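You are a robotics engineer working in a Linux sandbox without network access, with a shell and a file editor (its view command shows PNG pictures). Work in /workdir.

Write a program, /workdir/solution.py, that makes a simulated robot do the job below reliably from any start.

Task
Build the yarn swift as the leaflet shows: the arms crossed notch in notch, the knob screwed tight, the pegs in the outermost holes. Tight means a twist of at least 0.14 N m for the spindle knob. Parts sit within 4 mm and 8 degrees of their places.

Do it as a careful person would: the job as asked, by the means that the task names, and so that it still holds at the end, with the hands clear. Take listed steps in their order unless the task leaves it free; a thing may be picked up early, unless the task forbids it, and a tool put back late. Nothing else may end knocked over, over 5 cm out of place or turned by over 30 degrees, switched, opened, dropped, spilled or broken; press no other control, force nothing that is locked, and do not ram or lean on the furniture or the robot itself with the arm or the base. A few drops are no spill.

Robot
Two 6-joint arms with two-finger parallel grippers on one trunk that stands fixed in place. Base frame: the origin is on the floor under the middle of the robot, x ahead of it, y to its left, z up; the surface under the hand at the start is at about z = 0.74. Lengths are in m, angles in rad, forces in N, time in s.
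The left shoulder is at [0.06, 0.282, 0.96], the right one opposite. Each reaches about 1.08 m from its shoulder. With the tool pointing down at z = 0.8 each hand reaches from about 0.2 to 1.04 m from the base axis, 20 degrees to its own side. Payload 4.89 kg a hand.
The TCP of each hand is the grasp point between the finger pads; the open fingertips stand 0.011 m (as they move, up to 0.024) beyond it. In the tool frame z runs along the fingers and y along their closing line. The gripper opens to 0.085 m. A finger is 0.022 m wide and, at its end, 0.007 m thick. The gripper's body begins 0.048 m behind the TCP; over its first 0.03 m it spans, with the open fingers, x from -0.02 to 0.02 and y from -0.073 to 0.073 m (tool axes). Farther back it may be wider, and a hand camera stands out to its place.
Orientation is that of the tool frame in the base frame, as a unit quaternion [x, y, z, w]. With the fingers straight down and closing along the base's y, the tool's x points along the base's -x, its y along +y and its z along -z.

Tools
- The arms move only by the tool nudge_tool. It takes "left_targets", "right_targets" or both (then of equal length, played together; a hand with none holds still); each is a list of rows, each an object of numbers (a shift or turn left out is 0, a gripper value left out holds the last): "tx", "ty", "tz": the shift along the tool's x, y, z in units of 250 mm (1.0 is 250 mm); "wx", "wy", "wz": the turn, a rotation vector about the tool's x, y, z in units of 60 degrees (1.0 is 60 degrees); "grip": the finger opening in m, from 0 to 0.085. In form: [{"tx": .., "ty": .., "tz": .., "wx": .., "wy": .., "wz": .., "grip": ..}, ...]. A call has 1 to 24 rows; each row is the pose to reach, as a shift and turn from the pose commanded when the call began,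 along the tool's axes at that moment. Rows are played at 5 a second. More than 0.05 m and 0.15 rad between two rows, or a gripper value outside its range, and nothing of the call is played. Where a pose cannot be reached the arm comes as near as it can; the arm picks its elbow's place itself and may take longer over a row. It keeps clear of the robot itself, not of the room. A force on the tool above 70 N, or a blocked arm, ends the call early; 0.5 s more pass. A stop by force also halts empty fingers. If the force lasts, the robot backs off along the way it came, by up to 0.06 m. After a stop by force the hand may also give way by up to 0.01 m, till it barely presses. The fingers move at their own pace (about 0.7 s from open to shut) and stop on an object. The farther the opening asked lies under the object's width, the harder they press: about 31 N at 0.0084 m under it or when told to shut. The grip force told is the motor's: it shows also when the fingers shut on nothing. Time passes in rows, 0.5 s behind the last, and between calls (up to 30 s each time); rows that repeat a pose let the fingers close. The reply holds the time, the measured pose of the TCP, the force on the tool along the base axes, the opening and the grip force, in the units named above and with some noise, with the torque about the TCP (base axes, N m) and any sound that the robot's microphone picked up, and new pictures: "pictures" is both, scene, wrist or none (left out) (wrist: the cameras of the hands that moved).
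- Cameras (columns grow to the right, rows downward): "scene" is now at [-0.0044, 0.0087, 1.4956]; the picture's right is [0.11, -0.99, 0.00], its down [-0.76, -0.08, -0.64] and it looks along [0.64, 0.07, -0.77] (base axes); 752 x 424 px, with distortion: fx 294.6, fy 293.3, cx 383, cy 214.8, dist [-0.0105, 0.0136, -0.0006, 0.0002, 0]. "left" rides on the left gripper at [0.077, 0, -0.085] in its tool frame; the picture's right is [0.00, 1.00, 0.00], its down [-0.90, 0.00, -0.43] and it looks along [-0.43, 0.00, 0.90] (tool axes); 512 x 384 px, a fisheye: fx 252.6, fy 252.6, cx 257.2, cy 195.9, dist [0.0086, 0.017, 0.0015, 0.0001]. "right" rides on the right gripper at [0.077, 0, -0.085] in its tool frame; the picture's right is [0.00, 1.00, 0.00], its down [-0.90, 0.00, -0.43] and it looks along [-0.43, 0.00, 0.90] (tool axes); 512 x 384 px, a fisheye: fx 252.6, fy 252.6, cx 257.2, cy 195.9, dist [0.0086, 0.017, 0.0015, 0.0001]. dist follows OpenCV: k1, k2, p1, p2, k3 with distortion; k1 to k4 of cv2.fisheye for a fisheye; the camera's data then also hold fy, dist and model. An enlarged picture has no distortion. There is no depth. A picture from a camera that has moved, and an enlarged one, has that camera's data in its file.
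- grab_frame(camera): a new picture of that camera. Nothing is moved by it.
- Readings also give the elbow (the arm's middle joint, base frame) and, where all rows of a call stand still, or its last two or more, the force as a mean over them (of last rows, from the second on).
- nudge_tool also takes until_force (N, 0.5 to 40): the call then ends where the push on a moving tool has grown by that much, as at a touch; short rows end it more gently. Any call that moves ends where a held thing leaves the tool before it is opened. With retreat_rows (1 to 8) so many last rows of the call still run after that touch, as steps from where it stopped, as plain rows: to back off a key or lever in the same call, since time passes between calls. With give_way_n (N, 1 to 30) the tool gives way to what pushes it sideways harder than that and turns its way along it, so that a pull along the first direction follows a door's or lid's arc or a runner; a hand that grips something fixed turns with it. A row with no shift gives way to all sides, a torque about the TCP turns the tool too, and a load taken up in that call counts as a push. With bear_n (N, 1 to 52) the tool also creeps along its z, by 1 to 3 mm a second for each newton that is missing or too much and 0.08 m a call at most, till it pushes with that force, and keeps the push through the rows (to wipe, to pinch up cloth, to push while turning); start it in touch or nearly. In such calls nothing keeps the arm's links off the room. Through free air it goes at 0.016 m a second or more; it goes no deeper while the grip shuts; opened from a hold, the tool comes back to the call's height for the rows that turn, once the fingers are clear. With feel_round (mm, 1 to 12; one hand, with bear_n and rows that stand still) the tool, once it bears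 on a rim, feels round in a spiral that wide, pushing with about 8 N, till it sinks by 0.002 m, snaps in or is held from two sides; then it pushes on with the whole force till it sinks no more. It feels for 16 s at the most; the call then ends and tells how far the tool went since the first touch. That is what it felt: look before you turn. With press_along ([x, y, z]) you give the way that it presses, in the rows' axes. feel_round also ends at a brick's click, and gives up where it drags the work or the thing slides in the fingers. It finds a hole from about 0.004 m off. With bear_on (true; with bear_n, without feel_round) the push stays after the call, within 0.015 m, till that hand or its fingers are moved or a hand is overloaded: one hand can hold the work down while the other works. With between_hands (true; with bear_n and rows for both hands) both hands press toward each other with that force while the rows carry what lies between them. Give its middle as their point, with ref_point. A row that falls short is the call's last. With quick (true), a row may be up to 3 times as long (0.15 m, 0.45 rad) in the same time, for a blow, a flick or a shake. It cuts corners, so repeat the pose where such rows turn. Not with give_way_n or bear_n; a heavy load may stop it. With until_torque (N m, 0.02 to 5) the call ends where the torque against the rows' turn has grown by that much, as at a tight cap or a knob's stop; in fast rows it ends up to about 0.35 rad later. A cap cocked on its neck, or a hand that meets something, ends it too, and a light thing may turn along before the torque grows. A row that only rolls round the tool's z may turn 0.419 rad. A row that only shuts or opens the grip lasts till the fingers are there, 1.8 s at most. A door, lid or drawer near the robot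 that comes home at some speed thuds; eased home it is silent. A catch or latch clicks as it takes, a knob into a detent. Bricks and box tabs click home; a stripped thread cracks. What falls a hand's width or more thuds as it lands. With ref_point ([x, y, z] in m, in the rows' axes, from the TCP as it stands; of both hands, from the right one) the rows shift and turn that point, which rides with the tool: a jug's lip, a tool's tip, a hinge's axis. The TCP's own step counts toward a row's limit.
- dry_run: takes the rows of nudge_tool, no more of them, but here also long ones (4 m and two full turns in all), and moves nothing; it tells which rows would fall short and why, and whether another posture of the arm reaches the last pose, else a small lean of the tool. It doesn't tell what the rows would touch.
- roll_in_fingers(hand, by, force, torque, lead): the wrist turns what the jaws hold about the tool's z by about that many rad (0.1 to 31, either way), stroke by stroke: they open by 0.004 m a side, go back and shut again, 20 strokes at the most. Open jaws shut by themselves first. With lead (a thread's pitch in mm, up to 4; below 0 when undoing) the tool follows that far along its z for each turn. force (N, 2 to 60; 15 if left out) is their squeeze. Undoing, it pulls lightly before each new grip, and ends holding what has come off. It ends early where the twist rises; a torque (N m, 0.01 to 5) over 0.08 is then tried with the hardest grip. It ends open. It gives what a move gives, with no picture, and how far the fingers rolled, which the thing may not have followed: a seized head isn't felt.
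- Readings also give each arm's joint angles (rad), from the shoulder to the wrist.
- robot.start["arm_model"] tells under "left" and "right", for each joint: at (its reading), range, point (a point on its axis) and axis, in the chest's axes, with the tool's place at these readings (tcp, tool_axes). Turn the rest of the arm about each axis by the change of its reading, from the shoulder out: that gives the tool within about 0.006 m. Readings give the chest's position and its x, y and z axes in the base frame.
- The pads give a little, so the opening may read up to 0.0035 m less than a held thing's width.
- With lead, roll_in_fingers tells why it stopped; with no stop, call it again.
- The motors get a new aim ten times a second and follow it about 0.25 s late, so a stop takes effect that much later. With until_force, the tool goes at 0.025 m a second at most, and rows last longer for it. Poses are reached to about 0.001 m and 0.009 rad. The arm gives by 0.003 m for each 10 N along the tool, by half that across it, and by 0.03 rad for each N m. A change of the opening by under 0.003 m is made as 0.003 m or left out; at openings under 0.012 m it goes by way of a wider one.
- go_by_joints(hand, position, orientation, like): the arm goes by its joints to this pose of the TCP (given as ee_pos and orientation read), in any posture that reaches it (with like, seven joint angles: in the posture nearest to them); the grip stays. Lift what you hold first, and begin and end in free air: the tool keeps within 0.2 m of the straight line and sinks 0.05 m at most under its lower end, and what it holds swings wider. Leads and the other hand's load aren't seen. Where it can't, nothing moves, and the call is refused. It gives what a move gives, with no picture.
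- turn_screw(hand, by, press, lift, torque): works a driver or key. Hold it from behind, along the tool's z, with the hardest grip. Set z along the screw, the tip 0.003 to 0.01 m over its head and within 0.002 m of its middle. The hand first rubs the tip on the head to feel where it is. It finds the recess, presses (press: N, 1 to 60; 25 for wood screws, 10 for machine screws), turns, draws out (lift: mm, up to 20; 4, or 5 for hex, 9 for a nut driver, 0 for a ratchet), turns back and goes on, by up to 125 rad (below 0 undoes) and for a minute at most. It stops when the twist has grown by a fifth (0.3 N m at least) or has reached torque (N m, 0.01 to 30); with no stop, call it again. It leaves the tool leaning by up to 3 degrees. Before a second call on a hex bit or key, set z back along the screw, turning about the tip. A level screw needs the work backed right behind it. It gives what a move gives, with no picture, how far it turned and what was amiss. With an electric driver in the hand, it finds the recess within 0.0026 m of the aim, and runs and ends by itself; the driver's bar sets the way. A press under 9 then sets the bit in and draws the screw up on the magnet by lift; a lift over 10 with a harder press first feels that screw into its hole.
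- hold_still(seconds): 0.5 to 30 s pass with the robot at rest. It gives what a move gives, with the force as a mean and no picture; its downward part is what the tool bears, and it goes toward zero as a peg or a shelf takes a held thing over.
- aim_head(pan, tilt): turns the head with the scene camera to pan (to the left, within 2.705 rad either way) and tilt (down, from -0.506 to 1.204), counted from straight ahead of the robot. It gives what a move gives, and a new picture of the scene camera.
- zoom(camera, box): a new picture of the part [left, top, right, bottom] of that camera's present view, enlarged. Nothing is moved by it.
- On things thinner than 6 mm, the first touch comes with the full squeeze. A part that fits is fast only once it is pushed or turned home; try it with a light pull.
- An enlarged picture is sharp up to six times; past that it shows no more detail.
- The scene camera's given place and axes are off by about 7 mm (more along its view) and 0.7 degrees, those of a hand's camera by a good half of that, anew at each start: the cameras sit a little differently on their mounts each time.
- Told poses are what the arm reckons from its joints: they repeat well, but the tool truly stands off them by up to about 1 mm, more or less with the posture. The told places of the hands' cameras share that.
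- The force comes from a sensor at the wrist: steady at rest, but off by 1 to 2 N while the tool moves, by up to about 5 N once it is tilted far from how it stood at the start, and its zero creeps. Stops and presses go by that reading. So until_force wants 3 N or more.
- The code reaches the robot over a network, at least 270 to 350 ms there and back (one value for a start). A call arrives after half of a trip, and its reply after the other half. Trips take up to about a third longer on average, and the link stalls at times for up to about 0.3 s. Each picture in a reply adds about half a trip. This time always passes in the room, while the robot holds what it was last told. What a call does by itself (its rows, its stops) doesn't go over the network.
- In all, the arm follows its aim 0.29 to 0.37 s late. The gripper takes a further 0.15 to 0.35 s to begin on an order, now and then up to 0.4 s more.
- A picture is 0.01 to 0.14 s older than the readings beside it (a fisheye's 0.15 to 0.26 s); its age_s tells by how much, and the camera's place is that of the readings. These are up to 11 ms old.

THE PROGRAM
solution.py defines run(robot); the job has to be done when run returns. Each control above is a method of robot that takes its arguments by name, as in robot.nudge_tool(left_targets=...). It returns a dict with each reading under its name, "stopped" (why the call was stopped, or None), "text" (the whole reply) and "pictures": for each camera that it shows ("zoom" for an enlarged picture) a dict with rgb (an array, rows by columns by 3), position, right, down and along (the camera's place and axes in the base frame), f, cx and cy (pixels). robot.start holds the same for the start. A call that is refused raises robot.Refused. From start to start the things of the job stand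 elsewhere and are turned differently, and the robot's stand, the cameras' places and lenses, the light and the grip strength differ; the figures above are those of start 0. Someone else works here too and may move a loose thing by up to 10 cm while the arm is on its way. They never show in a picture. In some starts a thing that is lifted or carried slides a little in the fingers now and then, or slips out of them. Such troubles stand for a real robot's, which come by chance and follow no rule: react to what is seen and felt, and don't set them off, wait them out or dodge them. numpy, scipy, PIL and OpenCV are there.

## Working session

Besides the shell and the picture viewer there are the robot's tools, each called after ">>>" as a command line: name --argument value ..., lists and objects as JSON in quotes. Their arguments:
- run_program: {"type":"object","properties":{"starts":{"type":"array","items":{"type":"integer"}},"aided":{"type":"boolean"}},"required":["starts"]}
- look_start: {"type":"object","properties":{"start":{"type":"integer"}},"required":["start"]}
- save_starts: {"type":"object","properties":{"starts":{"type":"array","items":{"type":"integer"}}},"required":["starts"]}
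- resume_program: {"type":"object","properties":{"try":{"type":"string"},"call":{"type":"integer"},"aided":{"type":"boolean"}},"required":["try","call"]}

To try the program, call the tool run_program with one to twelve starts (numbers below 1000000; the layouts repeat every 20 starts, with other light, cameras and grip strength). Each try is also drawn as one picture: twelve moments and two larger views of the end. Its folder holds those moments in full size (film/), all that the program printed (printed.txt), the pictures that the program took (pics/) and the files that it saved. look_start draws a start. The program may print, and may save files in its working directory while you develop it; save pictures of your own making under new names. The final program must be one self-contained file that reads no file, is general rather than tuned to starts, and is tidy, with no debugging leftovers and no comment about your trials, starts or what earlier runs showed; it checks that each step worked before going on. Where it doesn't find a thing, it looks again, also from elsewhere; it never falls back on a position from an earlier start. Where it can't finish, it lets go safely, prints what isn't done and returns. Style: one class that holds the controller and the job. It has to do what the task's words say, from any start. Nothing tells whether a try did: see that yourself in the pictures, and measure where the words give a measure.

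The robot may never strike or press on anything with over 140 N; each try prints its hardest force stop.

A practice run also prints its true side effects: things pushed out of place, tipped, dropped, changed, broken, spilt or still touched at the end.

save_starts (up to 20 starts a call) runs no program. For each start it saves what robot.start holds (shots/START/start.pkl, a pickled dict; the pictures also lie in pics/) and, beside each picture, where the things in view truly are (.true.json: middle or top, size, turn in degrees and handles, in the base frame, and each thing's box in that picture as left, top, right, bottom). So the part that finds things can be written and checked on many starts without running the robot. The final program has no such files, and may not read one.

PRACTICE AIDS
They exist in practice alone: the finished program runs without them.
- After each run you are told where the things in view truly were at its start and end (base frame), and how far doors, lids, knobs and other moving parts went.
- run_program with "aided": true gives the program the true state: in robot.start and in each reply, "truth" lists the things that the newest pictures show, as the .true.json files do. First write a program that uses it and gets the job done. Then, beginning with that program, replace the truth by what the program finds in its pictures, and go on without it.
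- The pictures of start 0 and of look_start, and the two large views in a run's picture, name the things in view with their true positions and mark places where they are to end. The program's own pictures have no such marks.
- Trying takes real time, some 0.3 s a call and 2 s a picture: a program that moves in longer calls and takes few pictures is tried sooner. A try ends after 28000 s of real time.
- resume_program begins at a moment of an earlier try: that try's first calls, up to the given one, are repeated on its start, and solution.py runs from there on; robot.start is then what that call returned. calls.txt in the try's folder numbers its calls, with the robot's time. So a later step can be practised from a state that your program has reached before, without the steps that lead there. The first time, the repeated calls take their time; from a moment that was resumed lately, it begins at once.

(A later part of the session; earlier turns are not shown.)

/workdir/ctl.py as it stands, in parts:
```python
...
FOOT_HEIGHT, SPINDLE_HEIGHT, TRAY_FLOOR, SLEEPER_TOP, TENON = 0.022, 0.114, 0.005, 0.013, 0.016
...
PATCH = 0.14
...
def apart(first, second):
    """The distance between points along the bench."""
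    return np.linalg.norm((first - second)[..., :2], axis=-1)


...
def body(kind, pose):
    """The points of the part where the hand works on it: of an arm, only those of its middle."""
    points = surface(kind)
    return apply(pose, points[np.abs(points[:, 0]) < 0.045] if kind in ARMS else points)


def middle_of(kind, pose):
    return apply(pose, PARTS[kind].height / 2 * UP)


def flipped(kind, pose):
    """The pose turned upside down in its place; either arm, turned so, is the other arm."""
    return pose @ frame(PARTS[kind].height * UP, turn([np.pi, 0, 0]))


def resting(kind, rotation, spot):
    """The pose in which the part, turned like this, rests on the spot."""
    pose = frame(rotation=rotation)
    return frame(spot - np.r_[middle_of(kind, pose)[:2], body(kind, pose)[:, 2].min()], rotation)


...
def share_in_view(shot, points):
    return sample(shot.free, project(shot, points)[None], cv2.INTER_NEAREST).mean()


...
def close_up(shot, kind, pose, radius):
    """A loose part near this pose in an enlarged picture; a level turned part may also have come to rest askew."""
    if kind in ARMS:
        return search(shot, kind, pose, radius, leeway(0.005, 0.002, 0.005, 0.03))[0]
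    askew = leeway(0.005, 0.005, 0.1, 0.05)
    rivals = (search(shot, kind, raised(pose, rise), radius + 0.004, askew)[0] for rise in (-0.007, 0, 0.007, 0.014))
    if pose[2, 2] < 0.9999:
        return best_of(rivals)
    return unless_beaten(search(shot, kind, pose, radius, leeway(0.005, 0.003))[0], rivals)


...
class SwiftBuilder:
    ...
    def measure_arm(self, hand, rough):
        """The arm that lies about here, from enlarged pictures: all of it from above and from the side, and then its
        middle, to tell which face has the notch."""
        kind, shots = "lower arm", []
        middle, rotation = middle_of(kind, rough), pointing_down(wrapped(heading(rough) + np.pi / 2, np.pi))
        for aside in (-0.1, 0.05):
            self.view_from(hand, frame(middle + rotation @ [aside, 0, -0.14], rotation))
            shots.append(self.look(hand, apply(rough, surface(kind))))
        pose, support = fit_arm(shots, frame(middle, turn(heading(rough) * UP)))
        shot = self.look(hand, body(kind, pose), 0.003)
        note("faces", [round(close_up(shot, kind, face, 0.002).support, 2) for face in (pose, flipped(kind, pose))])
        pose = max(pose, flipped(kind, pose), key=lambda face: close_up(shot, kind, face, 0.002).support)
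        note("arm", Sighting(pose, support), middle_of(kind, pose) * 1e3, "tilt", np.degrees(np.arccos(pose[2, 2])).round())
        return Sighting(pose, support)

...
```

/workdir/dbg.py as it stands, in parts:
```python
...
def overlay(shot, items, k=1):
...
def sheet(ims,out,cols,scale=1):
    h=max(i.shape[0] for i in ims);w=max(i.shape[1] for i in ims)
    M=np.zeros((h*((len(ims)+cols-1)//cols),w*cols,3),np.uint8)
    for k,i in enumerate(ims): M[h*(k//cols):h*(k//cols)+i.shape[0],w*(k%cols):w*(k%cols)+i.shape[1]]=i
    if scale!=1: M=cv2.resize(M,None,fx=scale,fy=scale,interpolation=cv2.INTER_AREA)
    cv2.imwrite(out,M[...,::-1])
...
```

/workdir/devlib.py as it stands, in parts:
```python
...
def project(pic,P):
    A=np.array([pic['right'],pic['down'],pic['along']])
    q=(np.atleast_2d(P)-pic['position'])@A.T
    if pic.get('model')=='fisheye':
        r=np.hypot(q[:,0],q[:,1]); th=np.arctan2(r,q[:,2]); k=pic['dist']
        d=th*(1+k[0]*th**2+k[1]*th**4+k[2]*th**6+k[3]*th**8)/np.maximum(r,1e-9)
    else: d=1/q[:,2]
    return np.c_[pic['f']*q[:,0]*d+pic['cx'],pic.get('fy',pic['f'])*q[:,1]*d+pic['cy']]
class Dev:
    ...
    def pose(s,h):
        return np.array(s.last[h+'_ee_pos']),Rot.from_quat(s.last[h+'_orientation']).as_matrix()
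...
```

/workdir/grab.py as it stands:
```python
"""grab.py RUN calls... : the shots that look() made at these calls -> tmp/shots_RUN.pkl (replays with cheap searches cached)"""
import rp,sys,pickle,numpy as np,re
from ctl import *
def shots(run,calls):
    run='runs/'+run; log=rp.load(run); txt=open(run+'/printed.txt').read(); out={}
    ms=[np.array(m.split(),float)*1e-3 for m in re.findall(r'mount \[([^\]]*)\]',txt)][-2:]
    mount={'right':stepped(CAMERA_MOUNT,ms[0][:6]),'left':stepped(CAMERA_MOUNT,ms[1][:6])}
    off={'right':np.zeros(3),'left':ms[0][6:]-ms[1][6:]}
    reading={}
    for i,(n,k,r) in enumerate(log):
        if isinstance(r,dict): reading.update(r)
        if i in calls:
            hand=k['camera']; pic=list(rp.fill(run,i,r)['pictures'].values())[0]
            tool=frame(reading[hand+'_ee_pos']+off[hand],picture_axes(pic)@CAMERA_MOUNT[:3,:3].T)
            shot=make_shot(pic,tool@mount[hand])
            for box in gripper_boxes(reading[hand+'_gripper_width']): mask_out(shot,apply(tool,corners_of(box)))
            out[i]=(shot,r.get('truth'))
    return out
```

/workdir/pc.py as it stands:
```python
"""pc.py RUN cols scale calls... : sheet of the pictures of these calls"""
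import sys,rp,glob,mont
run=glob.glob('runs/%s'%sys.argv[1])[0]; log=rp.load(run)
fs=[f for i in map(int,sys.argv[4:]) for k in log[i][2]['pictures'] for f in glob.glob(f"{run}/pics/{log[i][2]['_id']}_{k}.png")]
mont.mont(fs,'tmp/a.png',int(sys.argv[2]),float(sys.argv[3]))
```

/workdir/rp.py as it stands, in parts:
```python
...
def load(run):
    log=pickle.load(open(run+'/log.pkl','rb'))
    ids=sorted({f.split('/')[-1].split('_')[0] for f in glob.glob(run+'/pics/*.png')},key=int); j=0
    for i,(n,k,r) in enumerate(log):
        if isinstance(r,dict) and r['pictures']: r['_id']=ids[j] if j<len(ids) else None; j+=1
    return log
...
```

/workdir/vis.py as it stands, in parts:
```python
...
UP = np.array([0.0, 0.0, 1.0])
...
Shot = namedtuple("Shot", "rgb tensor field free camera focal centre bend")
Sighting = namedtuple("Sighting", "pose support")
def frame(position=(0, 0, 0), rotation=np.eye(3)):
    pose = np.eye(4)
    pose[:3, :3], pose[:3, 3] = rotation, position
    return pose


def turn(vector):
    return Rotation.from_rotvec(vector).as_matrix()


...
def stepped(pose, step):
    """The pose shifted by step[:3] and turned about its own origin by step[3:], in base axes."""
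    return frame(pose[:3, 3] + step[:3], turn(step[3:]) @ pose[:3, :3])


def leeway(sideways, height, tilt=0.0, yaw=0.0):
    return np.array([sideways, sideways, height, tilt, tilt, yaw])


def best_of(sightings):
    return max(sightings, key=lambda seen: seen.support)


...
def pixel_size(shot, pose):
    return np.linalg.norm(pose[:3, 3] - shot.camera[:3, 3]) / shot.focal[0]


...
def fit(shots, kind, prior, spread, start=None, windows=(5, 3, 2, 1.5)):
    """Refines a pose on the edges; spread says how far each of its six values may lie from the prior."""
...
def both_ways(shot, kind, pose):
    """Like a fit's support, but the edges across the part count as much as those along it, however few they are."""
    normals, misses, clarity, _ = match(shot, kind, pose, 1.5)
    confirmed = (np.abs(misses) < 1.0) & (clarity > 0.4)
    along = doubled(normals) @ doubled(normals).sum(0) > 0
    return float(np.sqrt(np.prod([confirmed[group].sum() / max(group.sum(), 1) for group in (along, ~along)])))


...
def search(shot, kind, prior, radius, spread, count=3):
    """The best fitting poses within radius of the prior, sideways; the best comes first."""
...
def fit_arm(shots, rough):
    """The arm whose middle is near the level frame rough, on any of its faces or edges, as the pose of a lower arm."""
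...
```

```bash
cd /workdir && sed -n 22,39p runs/019_start7/printed.txt | cut -c1-200; sed -n 136,152p runs/019_start7/printed.txt | cut -c1-200; python3 pc.py 019_start7 3 0.8 289 307 308 310 311 326; python3 - <<'E'
import rp
log=rp.load('/workdir/runs/019_start7')
for i in (289,290,307,310):
    print(i,log[i][0],[(t['name'],t.get('middle') or t.get('top') or t) for t in log[i][2].get('truth',[]) if 'peg' in t['name']])
print(log[307][2].get('truth'))
E
```

```text
#63 arm <[ 469.58 -111.97  770.99] ax [-18.36  -1.36] h 88.3 s 0.74> [ 469.42 -111.98  762.  ] tilt 179.0
#63 stock [] 
  column [458.23 181.55 744.31] 0.94 
  ring [452.64 281.54 744.57] 0.77 
  lower arm [ 419.56 -111.15  753.05] 0.80 
  upper arm [ 469.25 -111.99  753.  ] 0.74 
  collar [ 505.05 -515.55  747.21] 0.79 
  knob [ 451.89 -552.72  745.44] 0.87 
  peg [543.21 281.87 745.17] 0.81 
  peg [ 547.88 -499.53  743.79] 0.70 
  peg [548.46 191.16 744.01] 0.81 
  peg [ 543.11 -408.83  745.26] 0.74 
  roller [622.79 285.99 745.09] 0.86 
  roller [627.81 195.97 744.9 ] 0.84 
  roller [ 465.19 -437.92  744.7 ] 0.82 
  roller [ 439.42 -383.91  744.25] 0.86
#67   checked peg 0.49 <[394.34 133.56 744.37] ax [-0. -0.] h -0.0 s 0.29>
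#67 PLAN [('column', 0), ('collar', 0), ('peg', 1), ('roller', 0)]
#221 twist 0.18000000000000002
#222 twist 0.19
#223 twist 0.24000000000000002
#226 sits knob <[ 610.11 -111.83  841.3 ] ax [-0.87  1.02] h 0.0 s 0.87> [ 0.46 -0.11  0.09]
#228   rival <[ 609.19 -112.35  739.69] ax [0. 0.] h -0.0 s 0.38> <[ 609.15 -112.38  739.69] ax [0. 0.] h -0.0 s 0.38>
#228 foot <[ 609.19 -112.35  739.69] ax [0. 0.] h -0.0 s 0.38>
#228 cross <[ 609.94 -112.75  814.46] ax [ 0. -0.] h -0.2 s 0.82>
#230 grasp peg yaw 0.0 tilt 0.0 [12.  0.] [True, True] 12.0
#233 pick peg <[ 547.71 -498.89  746.12] ax [0. 0.] h -0.0 s 0.78> [-0.17  0.64  2.33]
#236 gripped 0.0118 [0.9, -0.2, 0.1] [ 0.01 -0.31 -0.09  2.    2.    2.  ]
#240   rival <[ 619.2  -277.36  853.16] ax [-3.8   2.29] h 0.9 s 0.69> <[ 619.2  -277.36  853.16] ax [-3.8   2.29] h 0.9 s 0.69>
#240 in hand peg <[ 619.2  -277.36  853.16] ax [-3.8   2.29] h 0.9 s 0.69> change [ 0.36 -0.12  0.14 -0.35  0.01  0.  ] open 0.0118
#240 target arm end <[ 610.39 -277.51  832.68] ax [-0.  0.] h -90.1 s 0.85> [ 1.4  -0.78 -0.03]
#242 inserted -3.0431934136834204 [0.1, 0.2, 0.5] [ 610.9 -277.7  897.9]
#244 sits peg <[ 610.21 -277.28  815.65] ax [3.91 1.9 ] h -89.7 s 0.70> [-0.18 -0.55 -1.06]
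#247 grasp peg yaw 0.0 tilt 0.0 [12.  0.] [True, True] 12.0
#250 pick peg <[ 543.24 -409.04  746.13] ax [-0.  0.] h -0.0 s 0.77> [ 0.13 -0.21  0.86]
289 nudge_tool [('swift peg', {'name': 'swift peg', 'centre': [0.543, 0.281, 0.791], 'size': [0.02, 0.02, 0.088], 'yaw': -87.0, 'tilt': 0, 'foot_top_z': [0.747, 0.835]}), ('swift peg', {'name': 'swift peg', 'centre': [0.548, 0.191, 0.791], 'size': [0.02, 0.02, 0.088], 'yaw': -87.0, 'tilt': 0, 'foot_top_z': [0.747, 0.835]}), ('swift peg', {'name': 'swift peg', 'centre': [0.775, -0.112, 0.861], 'size': [0.02, 0.02, 0.088], 'yaw': -53.0, 'tilt': 0, 'foot_top_z': [0.817, 0.905]}), ('swift peg', {'name': 'swift peg', 'centre': [0.61, -0.277, 0.861], 'size': [0.02, 0.02, 0.088], 'yaw': -86.0, 'tilt': 0, 'foot_top_z': [0.817, 0.905]})]
290 zoom [('swift peg', {'name': 'swift peg', 'centre': [0.543, 0.281, 0.791], 'size': [0.02, 0.02, 0.088], 'yaw': -87.0, 'tilt': 0, 'foot_top_z': [0.747, 0.835]}), ('swift peg', {'name': 'swift peg', 'centre': [0.548, 0.191, 0.791], 'size': [0.02, 0.02, 0.088], 'yaw': -87.0, 'tilt': 0, 'foot_top_z': [0.747, 0.835]}), ('swift peg', {'name': 'swift peg', 'centre': [0.775, -0.112, 0.861], 'size': [0.02, 0.02, 0.088], 'yaw': -53.0, 'tilt': 0, 'foot_top_z': [0.817, 0.905]}), ('swift peg', {'name': 'swift peg', 'centre': [0.61, -0.277, 0.861], 'size': [0.02, 0.02, 0.088], 'yaw': -86.0, 'tilt': 0, 'foot_top_z': [0.817, 0.905]})]
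307 zoom [('swift peg', {'name': 'swift peg', 'centre': [0.543, 0.281, 0.791], 'size': [0.02, 0.02, 0.088], 'yaw': -87.0, 'tilt': 0, 'foot_top_z': [0.747, 0.835]}), ('swift peg', {'name': 'swift peg', 'centre': [0.445, -0.111, 0.861], 'size': [0.02, 0.02, 0.088], 'yaw': -129.0, 'tilt': 0, 'foot_top_z': [0.817, 0.905]}), ('swift peg', {'name': 'swift peg', 'centre': [0.775, -0.112, 0.861], 'size': [0.02, 0.02, 0.088], 'yaw': -53.0, 'tilt': 0, 'foot_top_z': [0.817, 0.905]}), ('swift peg', {'name': 'swift peg', 'centre': [0.61, -0.277, 0.861], 'size': [0.02, 0.02, 0.088], 'yaw': -86.0, 'tilt': 0, 'foot_top_z': [0.817, 0.905]})]
310 zoom [('swift peg', {'name': 'swift peg', 'centre': [0.543, 0.281, 0.791], 'size': [0.02, 0.02, 0.088], 'yaw': -87.0, 'tilt': 0, 'foot_top_z': [0.747, 0.835]}), ('swift peg', {'name': 'swift peg', 'centre': [0.445, -0.111, 0.861], 'size': [0.02, 0.02, 0.088], 'yaw': -129.0, 'tilt': 0, 'foot_top_z': [0.817, 0.905]}), ('swift peg', {'name': 'swift peg', 'centre': [0.775, -0.112, 0.861], 'size': [0.02, 0.02, 0.088], 'yaw': -53.0, 'tilt': 0, 'foot_top_z': [0.817, 0.905]}), ('swift peg', {'name': 'swift peg', 'centre': [0.61, -0.277, 0.861], 'size': [0.02, 0.02, 0.088], 'yaw': -86.0, 'tilt': 0, 'foot_top_z': [0.817, 0.905]}), ('swift peg tray', {'name': 'swift peg tray', 'centre': [0.545, -0.454, 0.751], 'size': [0.24, 0.3, 0.023], 'yaw': -87.0, 'tilt': 0, 'foot_top_z': [0.74, 0.763]})]
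[{'name': 'swift foot', 'centre': [0.61, -0.112, 0.797], 'size': [0.16, 0.16, 0.114], 'yaw': -90.0, 'tilt': 0, 'foot_top_z': [0.74, 0.854]}, {'name': 'spindle column', 'centre': [0.61, -0.111, 0.784], 'size': [0.04, 0.04, 0.045], 'yaw': 39.0, 'tilt': 0, 'foot_top_z': [0.762, 0.807]}, {'name': 'thrust ring', 'centre': [0.61, -0.112, 0.811], 'size': [0.048, 0.048, 0.008], 'yaw': -121.0, 'tilt': 0, 'foot_top_z': [0.807, 0.815]}, {'name': 'nylon collar', 'centre': [0.61, -0.111, 0.837], 'size': [0.028, 0.028, 0.008], 'yaw': 85.0, 'tilt': 0, 'foot_top_z': [0.833, 0.841]}, {'name': 'swift arm', 'centre': [0.61, -0.112, 0.824], 'size': [0.36, 0.026, 0.018], 'yaw': -90.0, 'tilt': 0, 'foot_top_z': [0.815, 0.833]}, {'name': 'swift arm', 'centre': [0.61, -0.112, 0.824], 'size': [0.36, 0.026, 0.018], 'yaw': 0.0, 'tilt': 180, 'foot_top_z': [0.815, 0.833]}, {'name': 'swift peg', 'centre': [0.543, 0.281, 0.791], 'size': [0.02, 0.02, 0.088], 'yaw': -87.0, 'tilt': 0, 'foot_top_z': [0.747, 0.835]}, {'name': 'yarn roller', 'centre': [0.623, 0.286, 0.772], 'size': [0.032, 0.032, 0.054], 'yaw': -87.0, 'tilt': 0, 'foot_top_z': [0.745, 0.799]}, {'name': 'swift peg', 'centre': [0.445, -0.111, 0.861], 'size': [0.02, 0.02, 0.088], 'yaw': -129.0, 'tilt': 0, 'foot_top_z': [0.817, 0.905]}, {'name': 'yarn roller', 'centre': [0.628, 0.196, 0.772], 'size': [0.032, 0.032, 0.054], 'yaw': -87.0, 'tilt': 0, 'foot_top_z': [0.745, 0.799]}, {'name': 'swift peg', 'centre': [0.775, -0.112, 0.861], 'size': [0.02, 0.02, 0.088], 'yaw': -53.0, 'tilt': 0, 'foot_top_z': [0.817, 0.905]}, {'name': 'yarn roller', 'centre': [0.465, -0.438, 0.772], 'size': [0.032, 0.032, 0.054], 'yaw': -106.0, 'tilt': 0, 'foot_top_z': [0.745, 0.799]}, {'name': 'swift peg', 'centre': [0.61, -0.277, 0.861], 'size': [0.02, 0.02, 0.088], 'yaw':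 -86.0, 'tilt': 0, 'foot_top_z': [0.817, 0.905]}, {'name': 'yarn roller', 'centre': [0.44, -0.385, 0.772], 'size': [0.032, 0.032, 0.054], 'yaw': 13.0, 'tilt': 0, 'foot_top_z': [0.745, 0.799]}, {'name': 'spindle knob', 'centre': [0.61, -0.112, 0.854], 'size': [0.036, 0.036, 0.024], 'yaw': 92.0, 'tilt': 0, 'foot_top_z': [0.842, 0.866]}, {'name': 'spindle parts tray', 'centre': [0.546, 0.236, 0.751], 'size': [0.24, 0.3, 0.023], 'yaw': -87.0, 'tilt': 0, 'foot_top_z': [0.74, 0.763]}]
```

View /workdir/tmp/a.png

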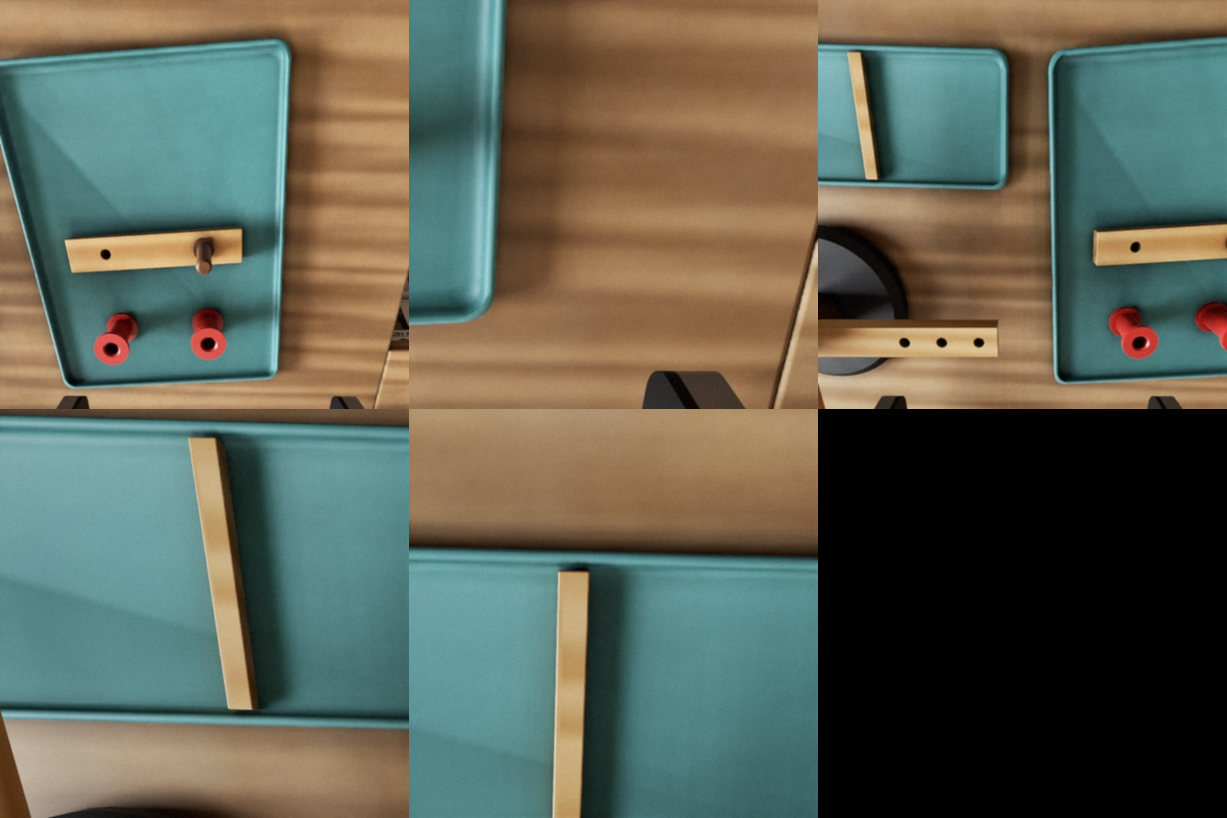

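```bash
cd /workdir && cat > t25.py <<'E'
import grab,dbg,time
from ctl import *
np.set_printoptions(precision=1,suppress=True)
s=grab.shots('019_start7',[290,307,230,247])
for c,centre in ((307,(0.5432,0.2819)),(290,(0.5432,0.2819))):
    shot=s[c][0]; print(shot.rgb.shape, shot.camera[:3,3], pixel_size(shot,frame((*centre,0.745))))
    t=time.time()
    for h in search(shot,'peg',frame((*centre,0.7447)),PATCH,leeway(1,0.004),5): print(c,h.pose[:3,3]*1e3,round(h.support,2))
    print(time.time()-t)
    h=fit([shot],'peg',frame((0.5432,0.2819,0.746)),leeway(0.003,0.003)); print('direct',h.pose[:3,3]*1e3,h.support)
    if c==307:
        im=dbg.overlay(shot,[('peg',h.pose)],3); p=project(shot,h.pose[:3,3]).astype(int)*3
        dbg.sheet([im[p[1]-150:p[1]+200,p[0]-150:p[0]+150]],'tmp/a.png',1,2)
E
python3 t25.py
```

```text
(512, 512, 3) [0.5 0.3 1.1] 0.0007937429756928159
307 [486.7 383.  744.5] 0.38
307 [542.2 283.7 744.8] 0.35
307 [611.2 204.2 744.4] 0.26
307 [487.4 359.7 744.7] 0.21
307 [606.9 285.4 744.5] 0.2
0.10224008560180664
direct [542.8 281.  745.8] 0.6048387096774194
(512, 512, 3) [0.5 0.3 1.1] 0.0007974530698227682
290 [548.1 190.6 743.7] 0.66
290 [542.2 283.7 744.6] 0.32
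290 [609.7 204.4 744.9] 0.26
290 [543.2 198.4 744.6] 0.23
290 [605.3 286.1 744.9] 0.16
0.10351395606994629
direct [542.5 281.1 745.6] 0.6451612903225806
```

View /workdir/tmp/a.png

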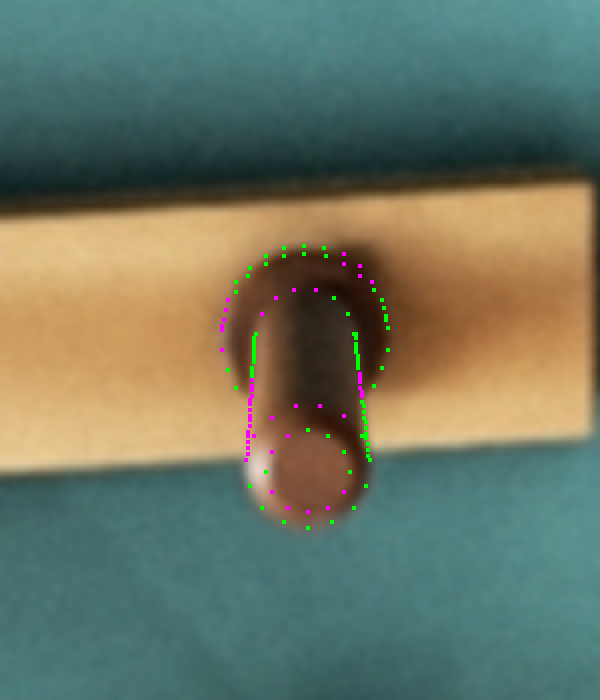

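```bash
cd /workdir && cat > t26.py <<'E'
import pickle,time
from ctl import *
np.set_printoptions(precision=2,suppress=True)
import os
data=pickle.load(open('tmp/faces.pkl','rb'))
if not os.path.exists('tmp/faces_fit.pkl'):
    pickle.dump([tuple(fit_arm([Shot(*s) for s in shots[:2]],frame(mid+[0.002,0,0.003],turn(h*UP)))) for run,c,shots,mid,h,truth in data],open('tmp/faces_fit.pkl','wb'))
fits=pickle.load(open('tmp/faces_fit.pkl','rb'))
for (run,c,shots,mid,h,truth),(pose,sup) in zip(data,fits):
    shots=[Shot(*s) for s in shots]; k='lower arm'
    t=min([t for t in truth if t['name']=='swift arm'],key=lambda t:np.linalg.norm(np.array(t['centre'])-mid))
    faces=sorted([pose,flipped(k,pose)],key=lambda p:-p[2,2])
    if t['tilt']>135: faces=faces[::-1]
    old=[close_up(shots[2],k,f,0.002).support for f in faces]
    joint=[fit(shots,k,f,leeway(0.003,0.003,0.05,0.02),windows=(8,5,3,2,1.5)) for f in faces]
    single=[search(shots[2],k,f,0.002,leeway(0.003,0.003,0.05,0.02))[0] for f in faces]
    print(run,c,t['tilt'],'tilt %.0f'%np.degrees(np.arccos(faces[0][2,2])),'wide',np.array([np.mean([both_ways(s,k,f) for s in shots[:2]]) for f in faces]),'old',np.array(old),'joint',np.array([both_ways(shots[2],k,j.pose) for j in joint]),np.array([np.degrees(np.arccos(j.pose[2,2])) for j in joint]).round(),'single',np.array([s.support for s in single]),np.array([both_ways(shots[2],k,s.pose) for s in single]),np.array([np.degrees(np.arccos(j.pose[2,2])) for j in single]).round())
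E
python3 t26.py
```

```text
019_start0 59 0 tilt 2 wide [0.86 0.76] old [0.5  0.32] joint [0.61 0.19] [  0. 180.] single [0.63 0.47] [0.62 0.28] [  1. 180.]
019_start0 64 180 tilt 179 wide [0.78 0.69] old [0.71 0.56] joint [0.7 0.5] [180.   0.] single [0.84 0.6 ] [0.75 0.6 ] [180.   1.]
019_start0 141 90 tilt 90 wide [0.54 0.81] old [0.48 0.67] joint [0.37 0.66] [91. 90.] single [0.48 0.69] [0.4  0.69] [90. 90.]
019_start10 60 0 tilt 1 wide [0.86 0.77] old [0.71 0.36] joint [0.73 0.15] [  0. 180.] single [0.82 0.47] [0.8  0.09] [  0. 180.]
019_start10 65 180 tilt 179 wide [0.73 0.66] old [0.77 0.6 ] joint [0.67 0.45] [179.   1.] single [0.84 0.62] [0.74 0.61] [180.   0.]
019_start10 131 180 tilt 180 wide [0.96 0.84] old [0.86 0.61] joint [0.73 0.5 ] [180.   1.] single [0.85 0.62] [0.75 0.62] [180.   0.]
019_start10 136 180 tilt 180 wide [0.95 0.82] old [0.9  0.61] joint [0.71 0.55] [180.   1.] single [0.9  0.66] [0.84 0.68] [180.   0.]
019_start10 199 180 tilt 180 wide [0.95 0.82] old [0.82 0.59] joint [0.67 0.51] [180.   1.] single [0.82 0.63] [0.71 0.63] [180.   0.]
019_start2 60 0 tilt 0 wide [0.9  0.78] old [0.72 0.48] joint [0.64 0.18] [  1. 180.] single [0.75 0.48] [0.73 0.22] [  0. 180.]
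019_start2 65 180 tilt 179 wide [0.86 0.77] old [0.67 0.45] joint [0.66 0.43] [180.   1.] single [0.84 0.6 ] [0.74 0.59] [180.   1.]
019_start5 57 0 tilt 1 wide [0.8  0.72] old [0.82 0.4 ] joint [0.88 0.22] [  0. 180.] single [0.87 0.47] [0.86 0.22] [  0. 180.]
019_start5 65 180 tilt 179 wide [0.8  0.71] old [0.8  0.58] joint [0.64 0.35] [180.   1.] single [0.86 0.55] [0.75 0.53] [180.   0.]
019_start7 58 0 tilt 1 wide [0.84 0.79] old [0.64 0.38] joint [0.65 0.  ] [  0. 180.] single [0.81 0.45] [0.8  0.26] [  0. 180.]
019_start7 63 180 tilt 179 wide [0.74 0.66] old [0.7  0.52] joint [0.65 0.48] [180.   1.] single [0.83 0.61] [0.72 0.61] [180.   1.]
019_start9 61 0 tilt 0 wide [0.78 0.69] old [0.85 0.48] joint [0.81 0.12] [  0. 180.] single [0.86 0.48] [0.85 0.18] [  0. 180.]
019_start9 67 180 tilt 180 wide [0.72 0.64] old [0.83 0.52] joint [0.71 0.45] [180.   0.] single [0.83 0.58] [0.71 0.58] [180.   0.]
```

```bash
cd /workdir && cp ctl.py tmp/ctl_019.py && cp vis.py tmp/vis_019.py && python3 - <<'E'
s=open('ctl.py').read()
s=s.replace("return search(shot, kind, pose, radius, leeway(0.005, 0.002, 0.005, 0.03))[0]","return search(shot, kind, pose, radius, leeway(0.005, 0.003, 0.04, 0.03))[0]")
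s=s.replace("""        pose = max(pose, flipped(kind, pose), key=lambda face: close_up(shot, kind, face, 0.002).support)
""","""        pose = best_of(close_up(shot, kind, face, 0.002) for face in (pose, flipped(kind, pose))).pose
""")
open('ctl.py','w').write(s)
E
cat > t27.py <<'E'
import pickle,grab,re,rp,glob
from ctl import *
np.set_printoptions(precision=2,suppress=True)
data=pickle.load(open('tmp/faces.pkl','rb')); fits=pickle.load(open('tmp/faces_fit.pkl','rb'))
rng=np.random.default_rng(0)
for (run,c,shots,mid,h,truth),(pose,sup) in zip(data,fits):
    shot=Shot(*shots[2]); k='lower arm'
    t=min([t for t in truth if t['name']=='swift arm'],key=lambda t:np.linalg.norm(np.array(t['centre'])-mid))
    faces=sorted([pose,flipped(k,pose)],key=lambda p:-p[2,2])
    if t['tilt']>45: faces=faces[::-1]
    out=[]
    for j in range(6):
        d=np.r_[rng.normal(0,0.0008,3),pose[:3,0]*rng.normal(0,0.05)]*(j>0)
        f=[close_up(shot,k,stepped(f,d),0.002) for f in faces]
        out.append(f[0].support-f[1].support)
        if j==0: first=f[0]
    print(run,c,np.array(out),(middle_of(k,first.pose)-t['centre'])*1e3,np.degrees(np.arccos(first.pose[2,2])).round(1))
E
python3 t27.py; grep -h "toppled" runs/01[6-9]*/printed.txt | awk '{print $3}' | sort | uniq -c; python3 - <<'E'
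import re,glob
for f in sorted(glob.glob('/workdir/runs/01[6-9]*/printed.txt')):
    L=open(f).read().split('\n'); last=[]
    for i,l in enumerate(L):
        m=re.search(r'toppled (\w+) <.*?s (\S+)> <.*?s (\S+)>',l)
        if m: last.append((m[1],float(m[2]),float(m[3])))
        elif re.search(r' pick (\w+)',l) and last:
            print(f[14:26],last[-4:],l[-45:], '|',L[i+1][:40]); last=[]
E
```

```text
019_start0 59 [0.16 0.21 0.17 0.23 0.2  0.17] [-0.48  0.62  0.61] 0.6
019_start0 64 [0.23 0.24 0.23 0.26 0.23 0.3 ] [ 0.42  0.32 -1.19] 179.7
019_start0 141 [0.2  0.2  0.2  0.24 0.22 0.2 ] [-0.88 -0.41  1.42] 90.4
019_start10 60 [0.33 0.39 0.34 0.26 0.26 0.28] [ 0.12 -0.67 -0.74] 0.2
019_start10 65 [0.23 0.23 0.22 0.23 0.23 0.23] [ 0.46 -0.41 -1.92] 179.6
019_start10 131 [0.22 0.22 0.22 0.23 0.23 0.22] [ 0.94 -0.55 -2.62] 179.8
019_start10 136 [0.23 0.3  0.29 0.33 0.26 0.29] [ 0.72  0.01 -2.45] 179.7
019_start10 199 [0.19 0.19 0.18 0.19 0.2  0.18] [ 1.5  -0.04 -2.74] 179.8
019_start2 60 [0.27 0.3  0.27 0.27 0.2  0.3 ] [ 1.03 -0.57 -1.41] 0.2
019_start2 65 [0.23 0.24 0.23 0.2  0.21 0.55] [ 0.82 -0.48 -1.1 ] 179.7
019_start5 57 [0.39 0.34 0.4  0.36 0.16 0.38] [-0.66  0.33 -0.17] 0.3
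019_start5 65 [0.3  0.31 0.3  0.3  0.28 0.56] [-0.11  0.65 -1.26] 179.9
019_start7 58 [0.35 0.35 0.35 0.16 0.32 0.33] [ 0.36 -0.53 -1.42] 0.3
019_start7 63 [0.22 0.22 0.22 0.22 0.23 0.22] [ 0.89 -0.66 -1.77] 179.9
019_start9 61 [0.37 0.37 0.41 0.38 0.37 0.38] [ 0.24 -0.26 -1.51] 0.1
019_start9 67 [0.24 0.24 0.24 0.23 0.24 0.23] [ 0.49  0.06 -1.25] 179.6
     20 column
     12 knob
    201 lower
    174 peg
      3 roller
     27 upper
016_start11/ [('column', 0.72, 0.91), ('column', 0.57, 0.46), ('column', 0.43, 0.42), ('column', 0.43, 0.28)]  991.62] h -172.6 s 0.91> [ 0.2   0.02 -0.57] | #84 gripped 0.0369 [0.0, -0.5, 0.5] [ 0.
016_start11/ [('peg', 0.54, 0.61), ('peg', 0.44, 0.3), ('peg', 0.41, 0.3), ('peg', 0.4, 0.25)] 7 -963.07] h -8.3 s 0.64> [-3.36 -1.7   3.77] | Trouble with the peg: the fingers met so
016_start11/ [('peg', 0.54, 0.65), ('peg', 0.43, 0.32), ('peg', 0.43, 0.25)] 2 -963.4 ] h -8.4 s 0.67> [-3.31 -2.08  3.28] | Trouble with the peg: the fingers met so
016_start11/ [('peg', 0.53, 0.66), ('peg', 0.44, 0.28), ('peg', 0.44, 0.28)] .2 -963.1] h -8.6 s 0.65> [-3.45 -1.62  3.09] | Trouble with the peg: the fingers met so
016_start11/ [('peg', 0.4, 0.11), ('peg', 0.54, 0.6), ('peg', 0.45, 0.33), ('peg', 0.45, 0.26)] 9 -963.02] h -8.7 s 0.65> [-3.47 -2.    3.43] | Trouble with the peg: the fingers met so
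016_start11/ [('peg', 0.43, 0.08), ('peg', 0.5, 0.65), ('peg', 0.43, 0.27), ('peg', 0.41, 0.28)] 4 -963.05] h -8.9 s 0.65> [-3.18 -1.49  3.12] | Trouble with the peg: the fingers met so
016_start11/ [('peg', 0.47, 0.55), ('peg', 0.54, 0.75), ('peg', 0.43, 0.18)] 2 -958.17] h -9.2 s 0.73> [-0.95 -0.14  0.75] | Trouble with the peg: the fingers met so
016_start11/ [('peg', 0.42, 0.11), ('peg', 0.53, 0.76), ('peg', 0.42, 0.26), ('peg', 0.4, 0.1)] 2 -958.28] h -9.3 s 0.75> [-1.08  0.05  0.41] | Trouble with the peg: the fingers met so
016_start11/ [('peg', 0.51, 0.57)] 7 -967.32] h -8.8 s 0.70> [-3.29 -0.87 15.8 ] | Trouble with the peg: the fingers met so
016_start12/ [('column', 0.93, 0.81), ('column', 0.57, 0.42), ('column', 0.53, 0.46), ('column', 0.51, 0.27)] 15 -998.73] h 2.9 s 0.91> [-0.25 -0.48  0.27] | #82 gripped 0.0448 [0.4, -0.7, 0.4] [ 0.
016_start12/ [('peg', 0.42, 0.38)]  [-0. -0.] h -0.0 s 0.73> [-0.61  0.04  1.42] | #266 gripped 0.012 [0.1, -0.4, 0.6] [ 0.
016_start12/ [('peg', 0.43, 0.37), ('peg', 0.5, 0.58), ('peg', 0.43, 0.26)]    30.9 ] h -91.8 s 0.39> [ 5.59 -0.45 -2.17] | Trouble with the peg: the peg is not whe
016_start13/ [('column', 0.58, 0.73), ('column', 0.53, 0.3), ('column', 0.49, 0.45), ('column', 0.48, 0.46)]     446.07] h -116.5 s 0.76> [0.81 0.48 3.58] | #86 gripped 0.0368 [-1.0, -0.8, 0.1] [ 0
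016_start13/ [('column', 0.78, 0.82), ('column', 0.5, 0.46), ('column', 0.49, 0.28), ('column', 0.48, 0.48)] 99  -3.27] h 89.8 s 0.84> [-0.46 -0.69  0.28] | #118 gripped 0.0368 [0.6, -0.1, -1.3] [-
016_start13/ [('peg', 0.66, 0.66), ('peg', 0.62, 0.53), ('peg', 0.57, 0.28), ('peg', 0.47, 0.26)] 7 -995.4 ] h -5.4 s 0.72> [-1.01 -1.09 -2.13] | Trouble with the peg: the fingers met so
016_start13/ [('peg', 0.8, 0.64), ('peg', 0.49, 0.34), ('peg', 0.42, 0.38), ('peg', 0.42, 0.44)] 2 -995.08] h -5.4 s 0.69> [-0.18 -1.   -4.77] | Trouble with the peg: the fingers met so
016_start13/ [('peg', 0.6, 0.65), ('peg', 0.45, 0.32), ('peg', 0.44, 0.49), ('peg', 0.43, 0.47)] 5 -994.76] h -5.4 s 0.69> [ 0.25 -0.93 -4.01] | Trouble with the peg: the fingers met so
016_start13/ [('peg', 0.67, 0.64), ('peg', 0.55, 0.47), ('peg', 0.49, 0.45), ('peg', 0.47, 0.35)] 4 -995.31] h -5.4 s 0.72> [-0.21 -1.22 -1.64] | Trouble with the peg: the fingers met so
016_start13/ [('peg', 0.73, 0.63), ('peg', 0.43, 0.44), ('peg', 0.4, 0.47)] 9 -995.1 ] h -5.4 s 0.71> [-0.25 -0.79 -4.55] | Trouble with the peg: the fingers met so
016_start13/ [('peg', 0.75, 0.66), ('peg', 0.44, 0.32), ('peg', 0.42, 0.46)] 5 -995.1 ] h -5.4 s 0.68> [-0.64 -1.02 -4.22] | Trouble with the peg: the fingers met so
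016_start13/ [('peg', 0.72, 0.64), ('peg', 0.47, 0.31), ('peg', 0.43, 0.46), ('peg', 0.42, 0.51)] 9 -995.12] h -5.4 s 0.70> [-0.19 -1.35 -4.92] | Trouble with the peg: the fingers met so
016_start13/ [('peg', 0.73, 0.64), ('peg', 0.46, 0.3), ('peg', 0.45, 0.54), ('peg', 0.44, 0.46)] 8 -995.12] h -5.4 s 0.69> [-0.34 -1.06 -4.66] | Trouble with the peg: the fingers met so
017_start12/ [('column', 0.8, 0.77)] -919.97] h -156.9 s 0.89> [-0.1  -0.33  0.3 ] | #78 gripped 0.0448 [0.8, 0.1, 0.3] [-0.5
017_start13/ [('peg', 0.52, 0.74)] 67 -968.39] h 6.3 s 0.84> [-1.23  0.45  3.92] | #256 gripped 0.0076 [-0.7, -0.1, -1.1] [
017_start13/ [('peg', 0.51, 0.75)] 7  -961.14] h 7.3 s 0.82> [-0.83 -0.71 -0.14] | #285 gripped 0.0116 [-0.3, 1.2, -0.4] [-
017_start18/ [('column', 0.8, 0.89)]  -984.65] h 169.9 s 0.92> [-1.03  0.39  0.6 ] | #81 gripped 0.0452 [-0.3, 0.1, 0.0] [-0.
017_start18/ [('peg', 0.79, 0.77)] 1.47 -891.62] h 26.9 s 0.79> [0.39 0.64 6.17] | #298 gripped 0.0117 [-0.3, -0.1, 0.0] [ 
017_start18/ [('roller', 0.8, 0.92)]  -941.17] h -19.7 s 0.92> [ 0.    0.72 -0.04] | #359 gripped 0.0192 [0.2, 0.3, 0.2] [-0.
019_start0/p [('knob', 0.56, 0.82)] 3  -43.7 ] h -0.3 s 0.79> [-0.39  0.48  1.95] | #542 gripped 0.0355 [0.4, -0.7, 0.9] [ 0
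019_start0/p [('roller', 0.74, 0.9)] -866.67] h -150.1 s 0.93> [ 0.06 -0.16  0.24] | #714 gripped 0.0192 [-1.3, -0.8, 0.0] [-
019_start10/ [('peg', 0.51, 0.2), ('peg', 0.4, 0.27), ('peg', 0.48, 0.85)] 7 348.43] h 111.3 s 0.81> [ 0.84 -1.04  2.48] | #347 gripped 0.0118 [0.8, 3.7, 2.6] [-0.
019_start10/ [('roller', 0.72, 0.77)] 48 990.64] h -7.8 s 0.89> [-0.17  0.72  0.54] | #392 gripped 0.0194 [0.8, -0.5, 1.5] [ 0
019_start2/p [('column', 0.8, 0.96)] 3  501.7 ] h 59.9 s 0.97> [-0.48 -0.51  0.88] | #90 gripped 0.0389 [0.7, 0.3, 0.2] [ 0.3
019_start7/p [('column', 0.9, 0.94)]  869.94] h -150.5 s 0.92> [ 0.09 -0.25  1.01] | #90 gripped 0.0366 [0.6, -0.2, 0.5] [ 0.
019_start7/p [('peg', 0.56, 0.7)] 9 911.24] h 155.8 s 0.80> [-0.49  0.49  0.61] | #268 gripped 0.0115 [0.3, -0.1, 0.5] [ 0
019_start7/p [('peg', 0.49, 0.57), ('peg', 0.49, 0.55), ('peg', 0.45, 0.18), ('peg', 0.41, 0.21)] .35   30.87] h -91.8 s 0.26> [8.56 9.68 4.08] | Trouble with the peg: the peg is not whe
019_start7/p [('peg', 0.64, 0.51), ('peg', 0.51, 0.6), ('peg', 0.39, 0.49), ('peg', 0.39, 0.39)] 5  -28.47] h 88.4 s 0.31> [ 6.07  7.23 18.44] | Trouble with the peg: the peg is not whe
019_start7/p [('peg', 0.48, 0.64), ('peg', 0.45, 0.26), ('peg', 0.43, 0.26), ('peg', 0.43, 0.32)] 31.17] h -91.8 s 0.33> [-10.15  10.93  10.32] | Trouble with the peg: the peg is not whe
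019_start7/p [('peg', 0.58, 0.65), ('peg', 0.51, 0.29), ('peg', 0.51, 0.49), ('peg', 0.39, 0.26)] 35 -23.88] h 88.6 s 0.45> [ 8.22 10.54 10.65] | Trouble with the peg: the peg is not whe
019_start7/p [('peg', 0.49, 0.33), ('peg', 0.47, 0.56), ('peg', 0.42, 0.31), ('peg', 0.42, 0.26)] -26.6 ] h 88.5 s 0.41> [  5.15 -12.41  10.92] | Trouble with the peg: the peg is not whe
019_start7/p [('peg', 0.5, 0.57), ('peg', 0.47, 0.31), ('peg', 0.44, 0.39), ('peg', 0.39, 0.26)]    27.9 ] h -91.6 s 0.33> [ 4.97 10.84 -2.06] | Trouble with the peg: the peg is not whe
019_start7/p [('peg', 0.58, 0.63), ('peg', 0.44, 0.0), ('peg', 0.43, 0.42), ('peg', 0.42, 0.25)] 65 -22.98] h 88.7 s 0.44> [ 7.92 11.61 10.62] | Trouble with the peg: the peg is not whe
019_start7/p [('peg', 0.49, 0.58), ('peg', 0.45, 0.17), ('peg', 0.39, 0.33), ('peg', 0.38, 0.23)]    20.99] h -91.1 s 0.27> [-8.79  0.18  0.77] | Trouble with the peg: the peg is not whe
019_start7/p [('peg', 0.5, 0.59), ('peg', 0.48, 0.0), ('peg', 0.43, 0.53)] 53 -25.44] h 88.5 s 0.35> [ 8.11  7.8  10.29] | Trouble with the peg: the peg is not whe
```

```bash
cd /workdir && cat > t28.py <<'E'
import grab,time,sys,rp
from ctl import *
np.set_printoptions(precision=0,suppress=True)
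NAME={'knob':'spindle knob','collar':'nylon collar','ring':'thrust ring'}
def poses(kind,spot):
    falls=np.arange(0.3,3.2 if kind=='knob' else 1.6,0.25)
    for fall in falls:
        for yaw in np.arange(0,2*np.pi,0.2/abs(np.sin(fall))):
            yield resting(kind,turn(yaw*UP)@turn([fall,0,0]),spot)
cases={'a':(('019_start5','collar',[153,155,157]),('019_start0','knob',[199])),'b':(('019_start9','knob',[194,197,200]),('019_start2','knob',[202,204,207]))}[sys.argv[1]]
for run,kind,calls in cases:
    S=grab.shots(run,calls)
    for c in calls:
        shot,truth=S[c]; t=[t for t in truth if t['name']==NAME[kind]]
        tool=shot.camera[:3,3]; log=rp.load('runs/'+run); p=log[c][2].get('right_ee_pos') or log[c-1][2]['right_ee_pos']
        centre=np.array([p[0]-0.017,p[1],0.74]); t0=time.time()
        P=list(poses(kind,centre+TRAY_FLOOR*UP))
        hints=[Sighting(pose,both_ways(shot,kind,pose)*share_in_view(shot,body(kind,pose))) for prior in P for pose,_ in search(shot,kind,prior,PATCH,leeway(1,0.004,0.08,0.1))]
        print(run,c,kind,len(P),'%.0fs'%(time.time()-t0),[(x['centre'],x['tilt']) for x in t])
        seen=[]
        for h in sorted(hints,key=lambda h:-h.support):
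            m=middle_of(kind,h.pose)
            if all(apart(m,o)>0.012 for o in seen):
                seen.append(m); print('    ',m*1e3,'tilt %.0f'%np.degrees(np.arccos(h.pose[2,2])),'%.2f'%h.support)
            if len(seen)==4: break
E
python3 t28.py a > tmp/o1.txt 2>&1 & python3 t28.py b > tmp/o2.txt 2>&1; wait; cat tmp/o1.txt tmp/o2.txt
```

```text
019_start5 153 collar 141 12s [([0.406, -0.384, 0.758], 113)]
     [ 406. -383.  759.] tilt 80 0.61
     [ 562. -441.  759.] tilt 88 0.53
     [ 564. -323.  757.] tilt 56 0.52
     [ 566. -341.  759.] tilt 90 0.46
019_start5 155 collar 141 14s [([0.406, -0.384, 0.758], 113)]
     [ 625. -222.  760.] tilt 68 0.62
     [ 561. -326.  759.] tilt 76 0.60
     [ 476. -128.  759.] tilt 66 0.58
     [ 417. -128.  759.] tilt 67 0.57
019_start5 157 collar 141 13s [([0.406, -0.384, 0.758], 113)]
     [ 422. -127.  759.] tilt 77 0.69
     [ 343. -175.  759.] tilt 94 0.69
     [ 471. -125.  760.] tilt 80 0.67
     [436.  12. 759.] tilt 76 0.62
019_start0 199 knob 256 52s [([0.485, -0.303, 0.757], 180)]
     [ 485. -303.  759.] tilt 14 0.84
     [ 662. -289.  761.] tilt 32 0.60
     [ 632. -289.  759.] tilt 17 0.47
     [ 596. -329.  765.] tilt 59 0.38
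019_start9 194 knob 256 43s [([0.571, -0.237, 0.761], 42)]
     [ 570. -237.  762.] tilt 43 0.80
     [ 603. -188.  762.] tilt 46 0.39
     [ 698. -280.  761.] tilt 32 0.38
     [ 694. -405.  761.] tilt 31 0.37
019_start9 197 knob 256 54s [([0.571, -0.237, 0.761], 42)]
     [ 570. -237.  757.] tilt 41 0.83
     [609. -86. 764.] tilt 116 0.38
     [ 693. -244.  761.] tilt 32 0.37
     [ 824. -352.  764.] tilt 60 0.34
019_start9 200 knob 256 26s [([0.571, -0.237, 0.761], 42)]
     [ 613. -103.  765.] tilt 111 0.41
     [613.  60. 763.] tilt 62 0.40
     [623.  78. 765.] tilt 111 0.39
     [604. -13. 761.] tilt 32 0.39
019_start2 202 knob 256 27s [([0.515, 0.063, 0.757], 82)]
     [ 541. -144.  763.] tilt 44 0.44
     [413.  16. 765.] tilt 72 0.42
     [ 546. -172.  762.] tilt 45 0.41
     [464.   9. 763.] tilt 106 0.41
019_start2 204 knob 256 27s [([0.515, 0.063, 0.757], 82)]
     [465.   9. 764.] tilt 114 0.42
     [ 541. -144.  762.] tilt 46 0.39
     [ 671. -133.  764.] tilt 74 0.38
     [ 547. -175.  760.] tilt 17 0.37
019_start2 207 knob 256 27s [([0.515, 0.063, 0.757], 82)]
     [470. 157. 762.] tilt 91 0.42
     [512.  62. 763.] tilt 79 0.42
     [418. 160. 762.] tilt 91 0.42
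     [462.  18. 762.] tilt 46 0.41
```

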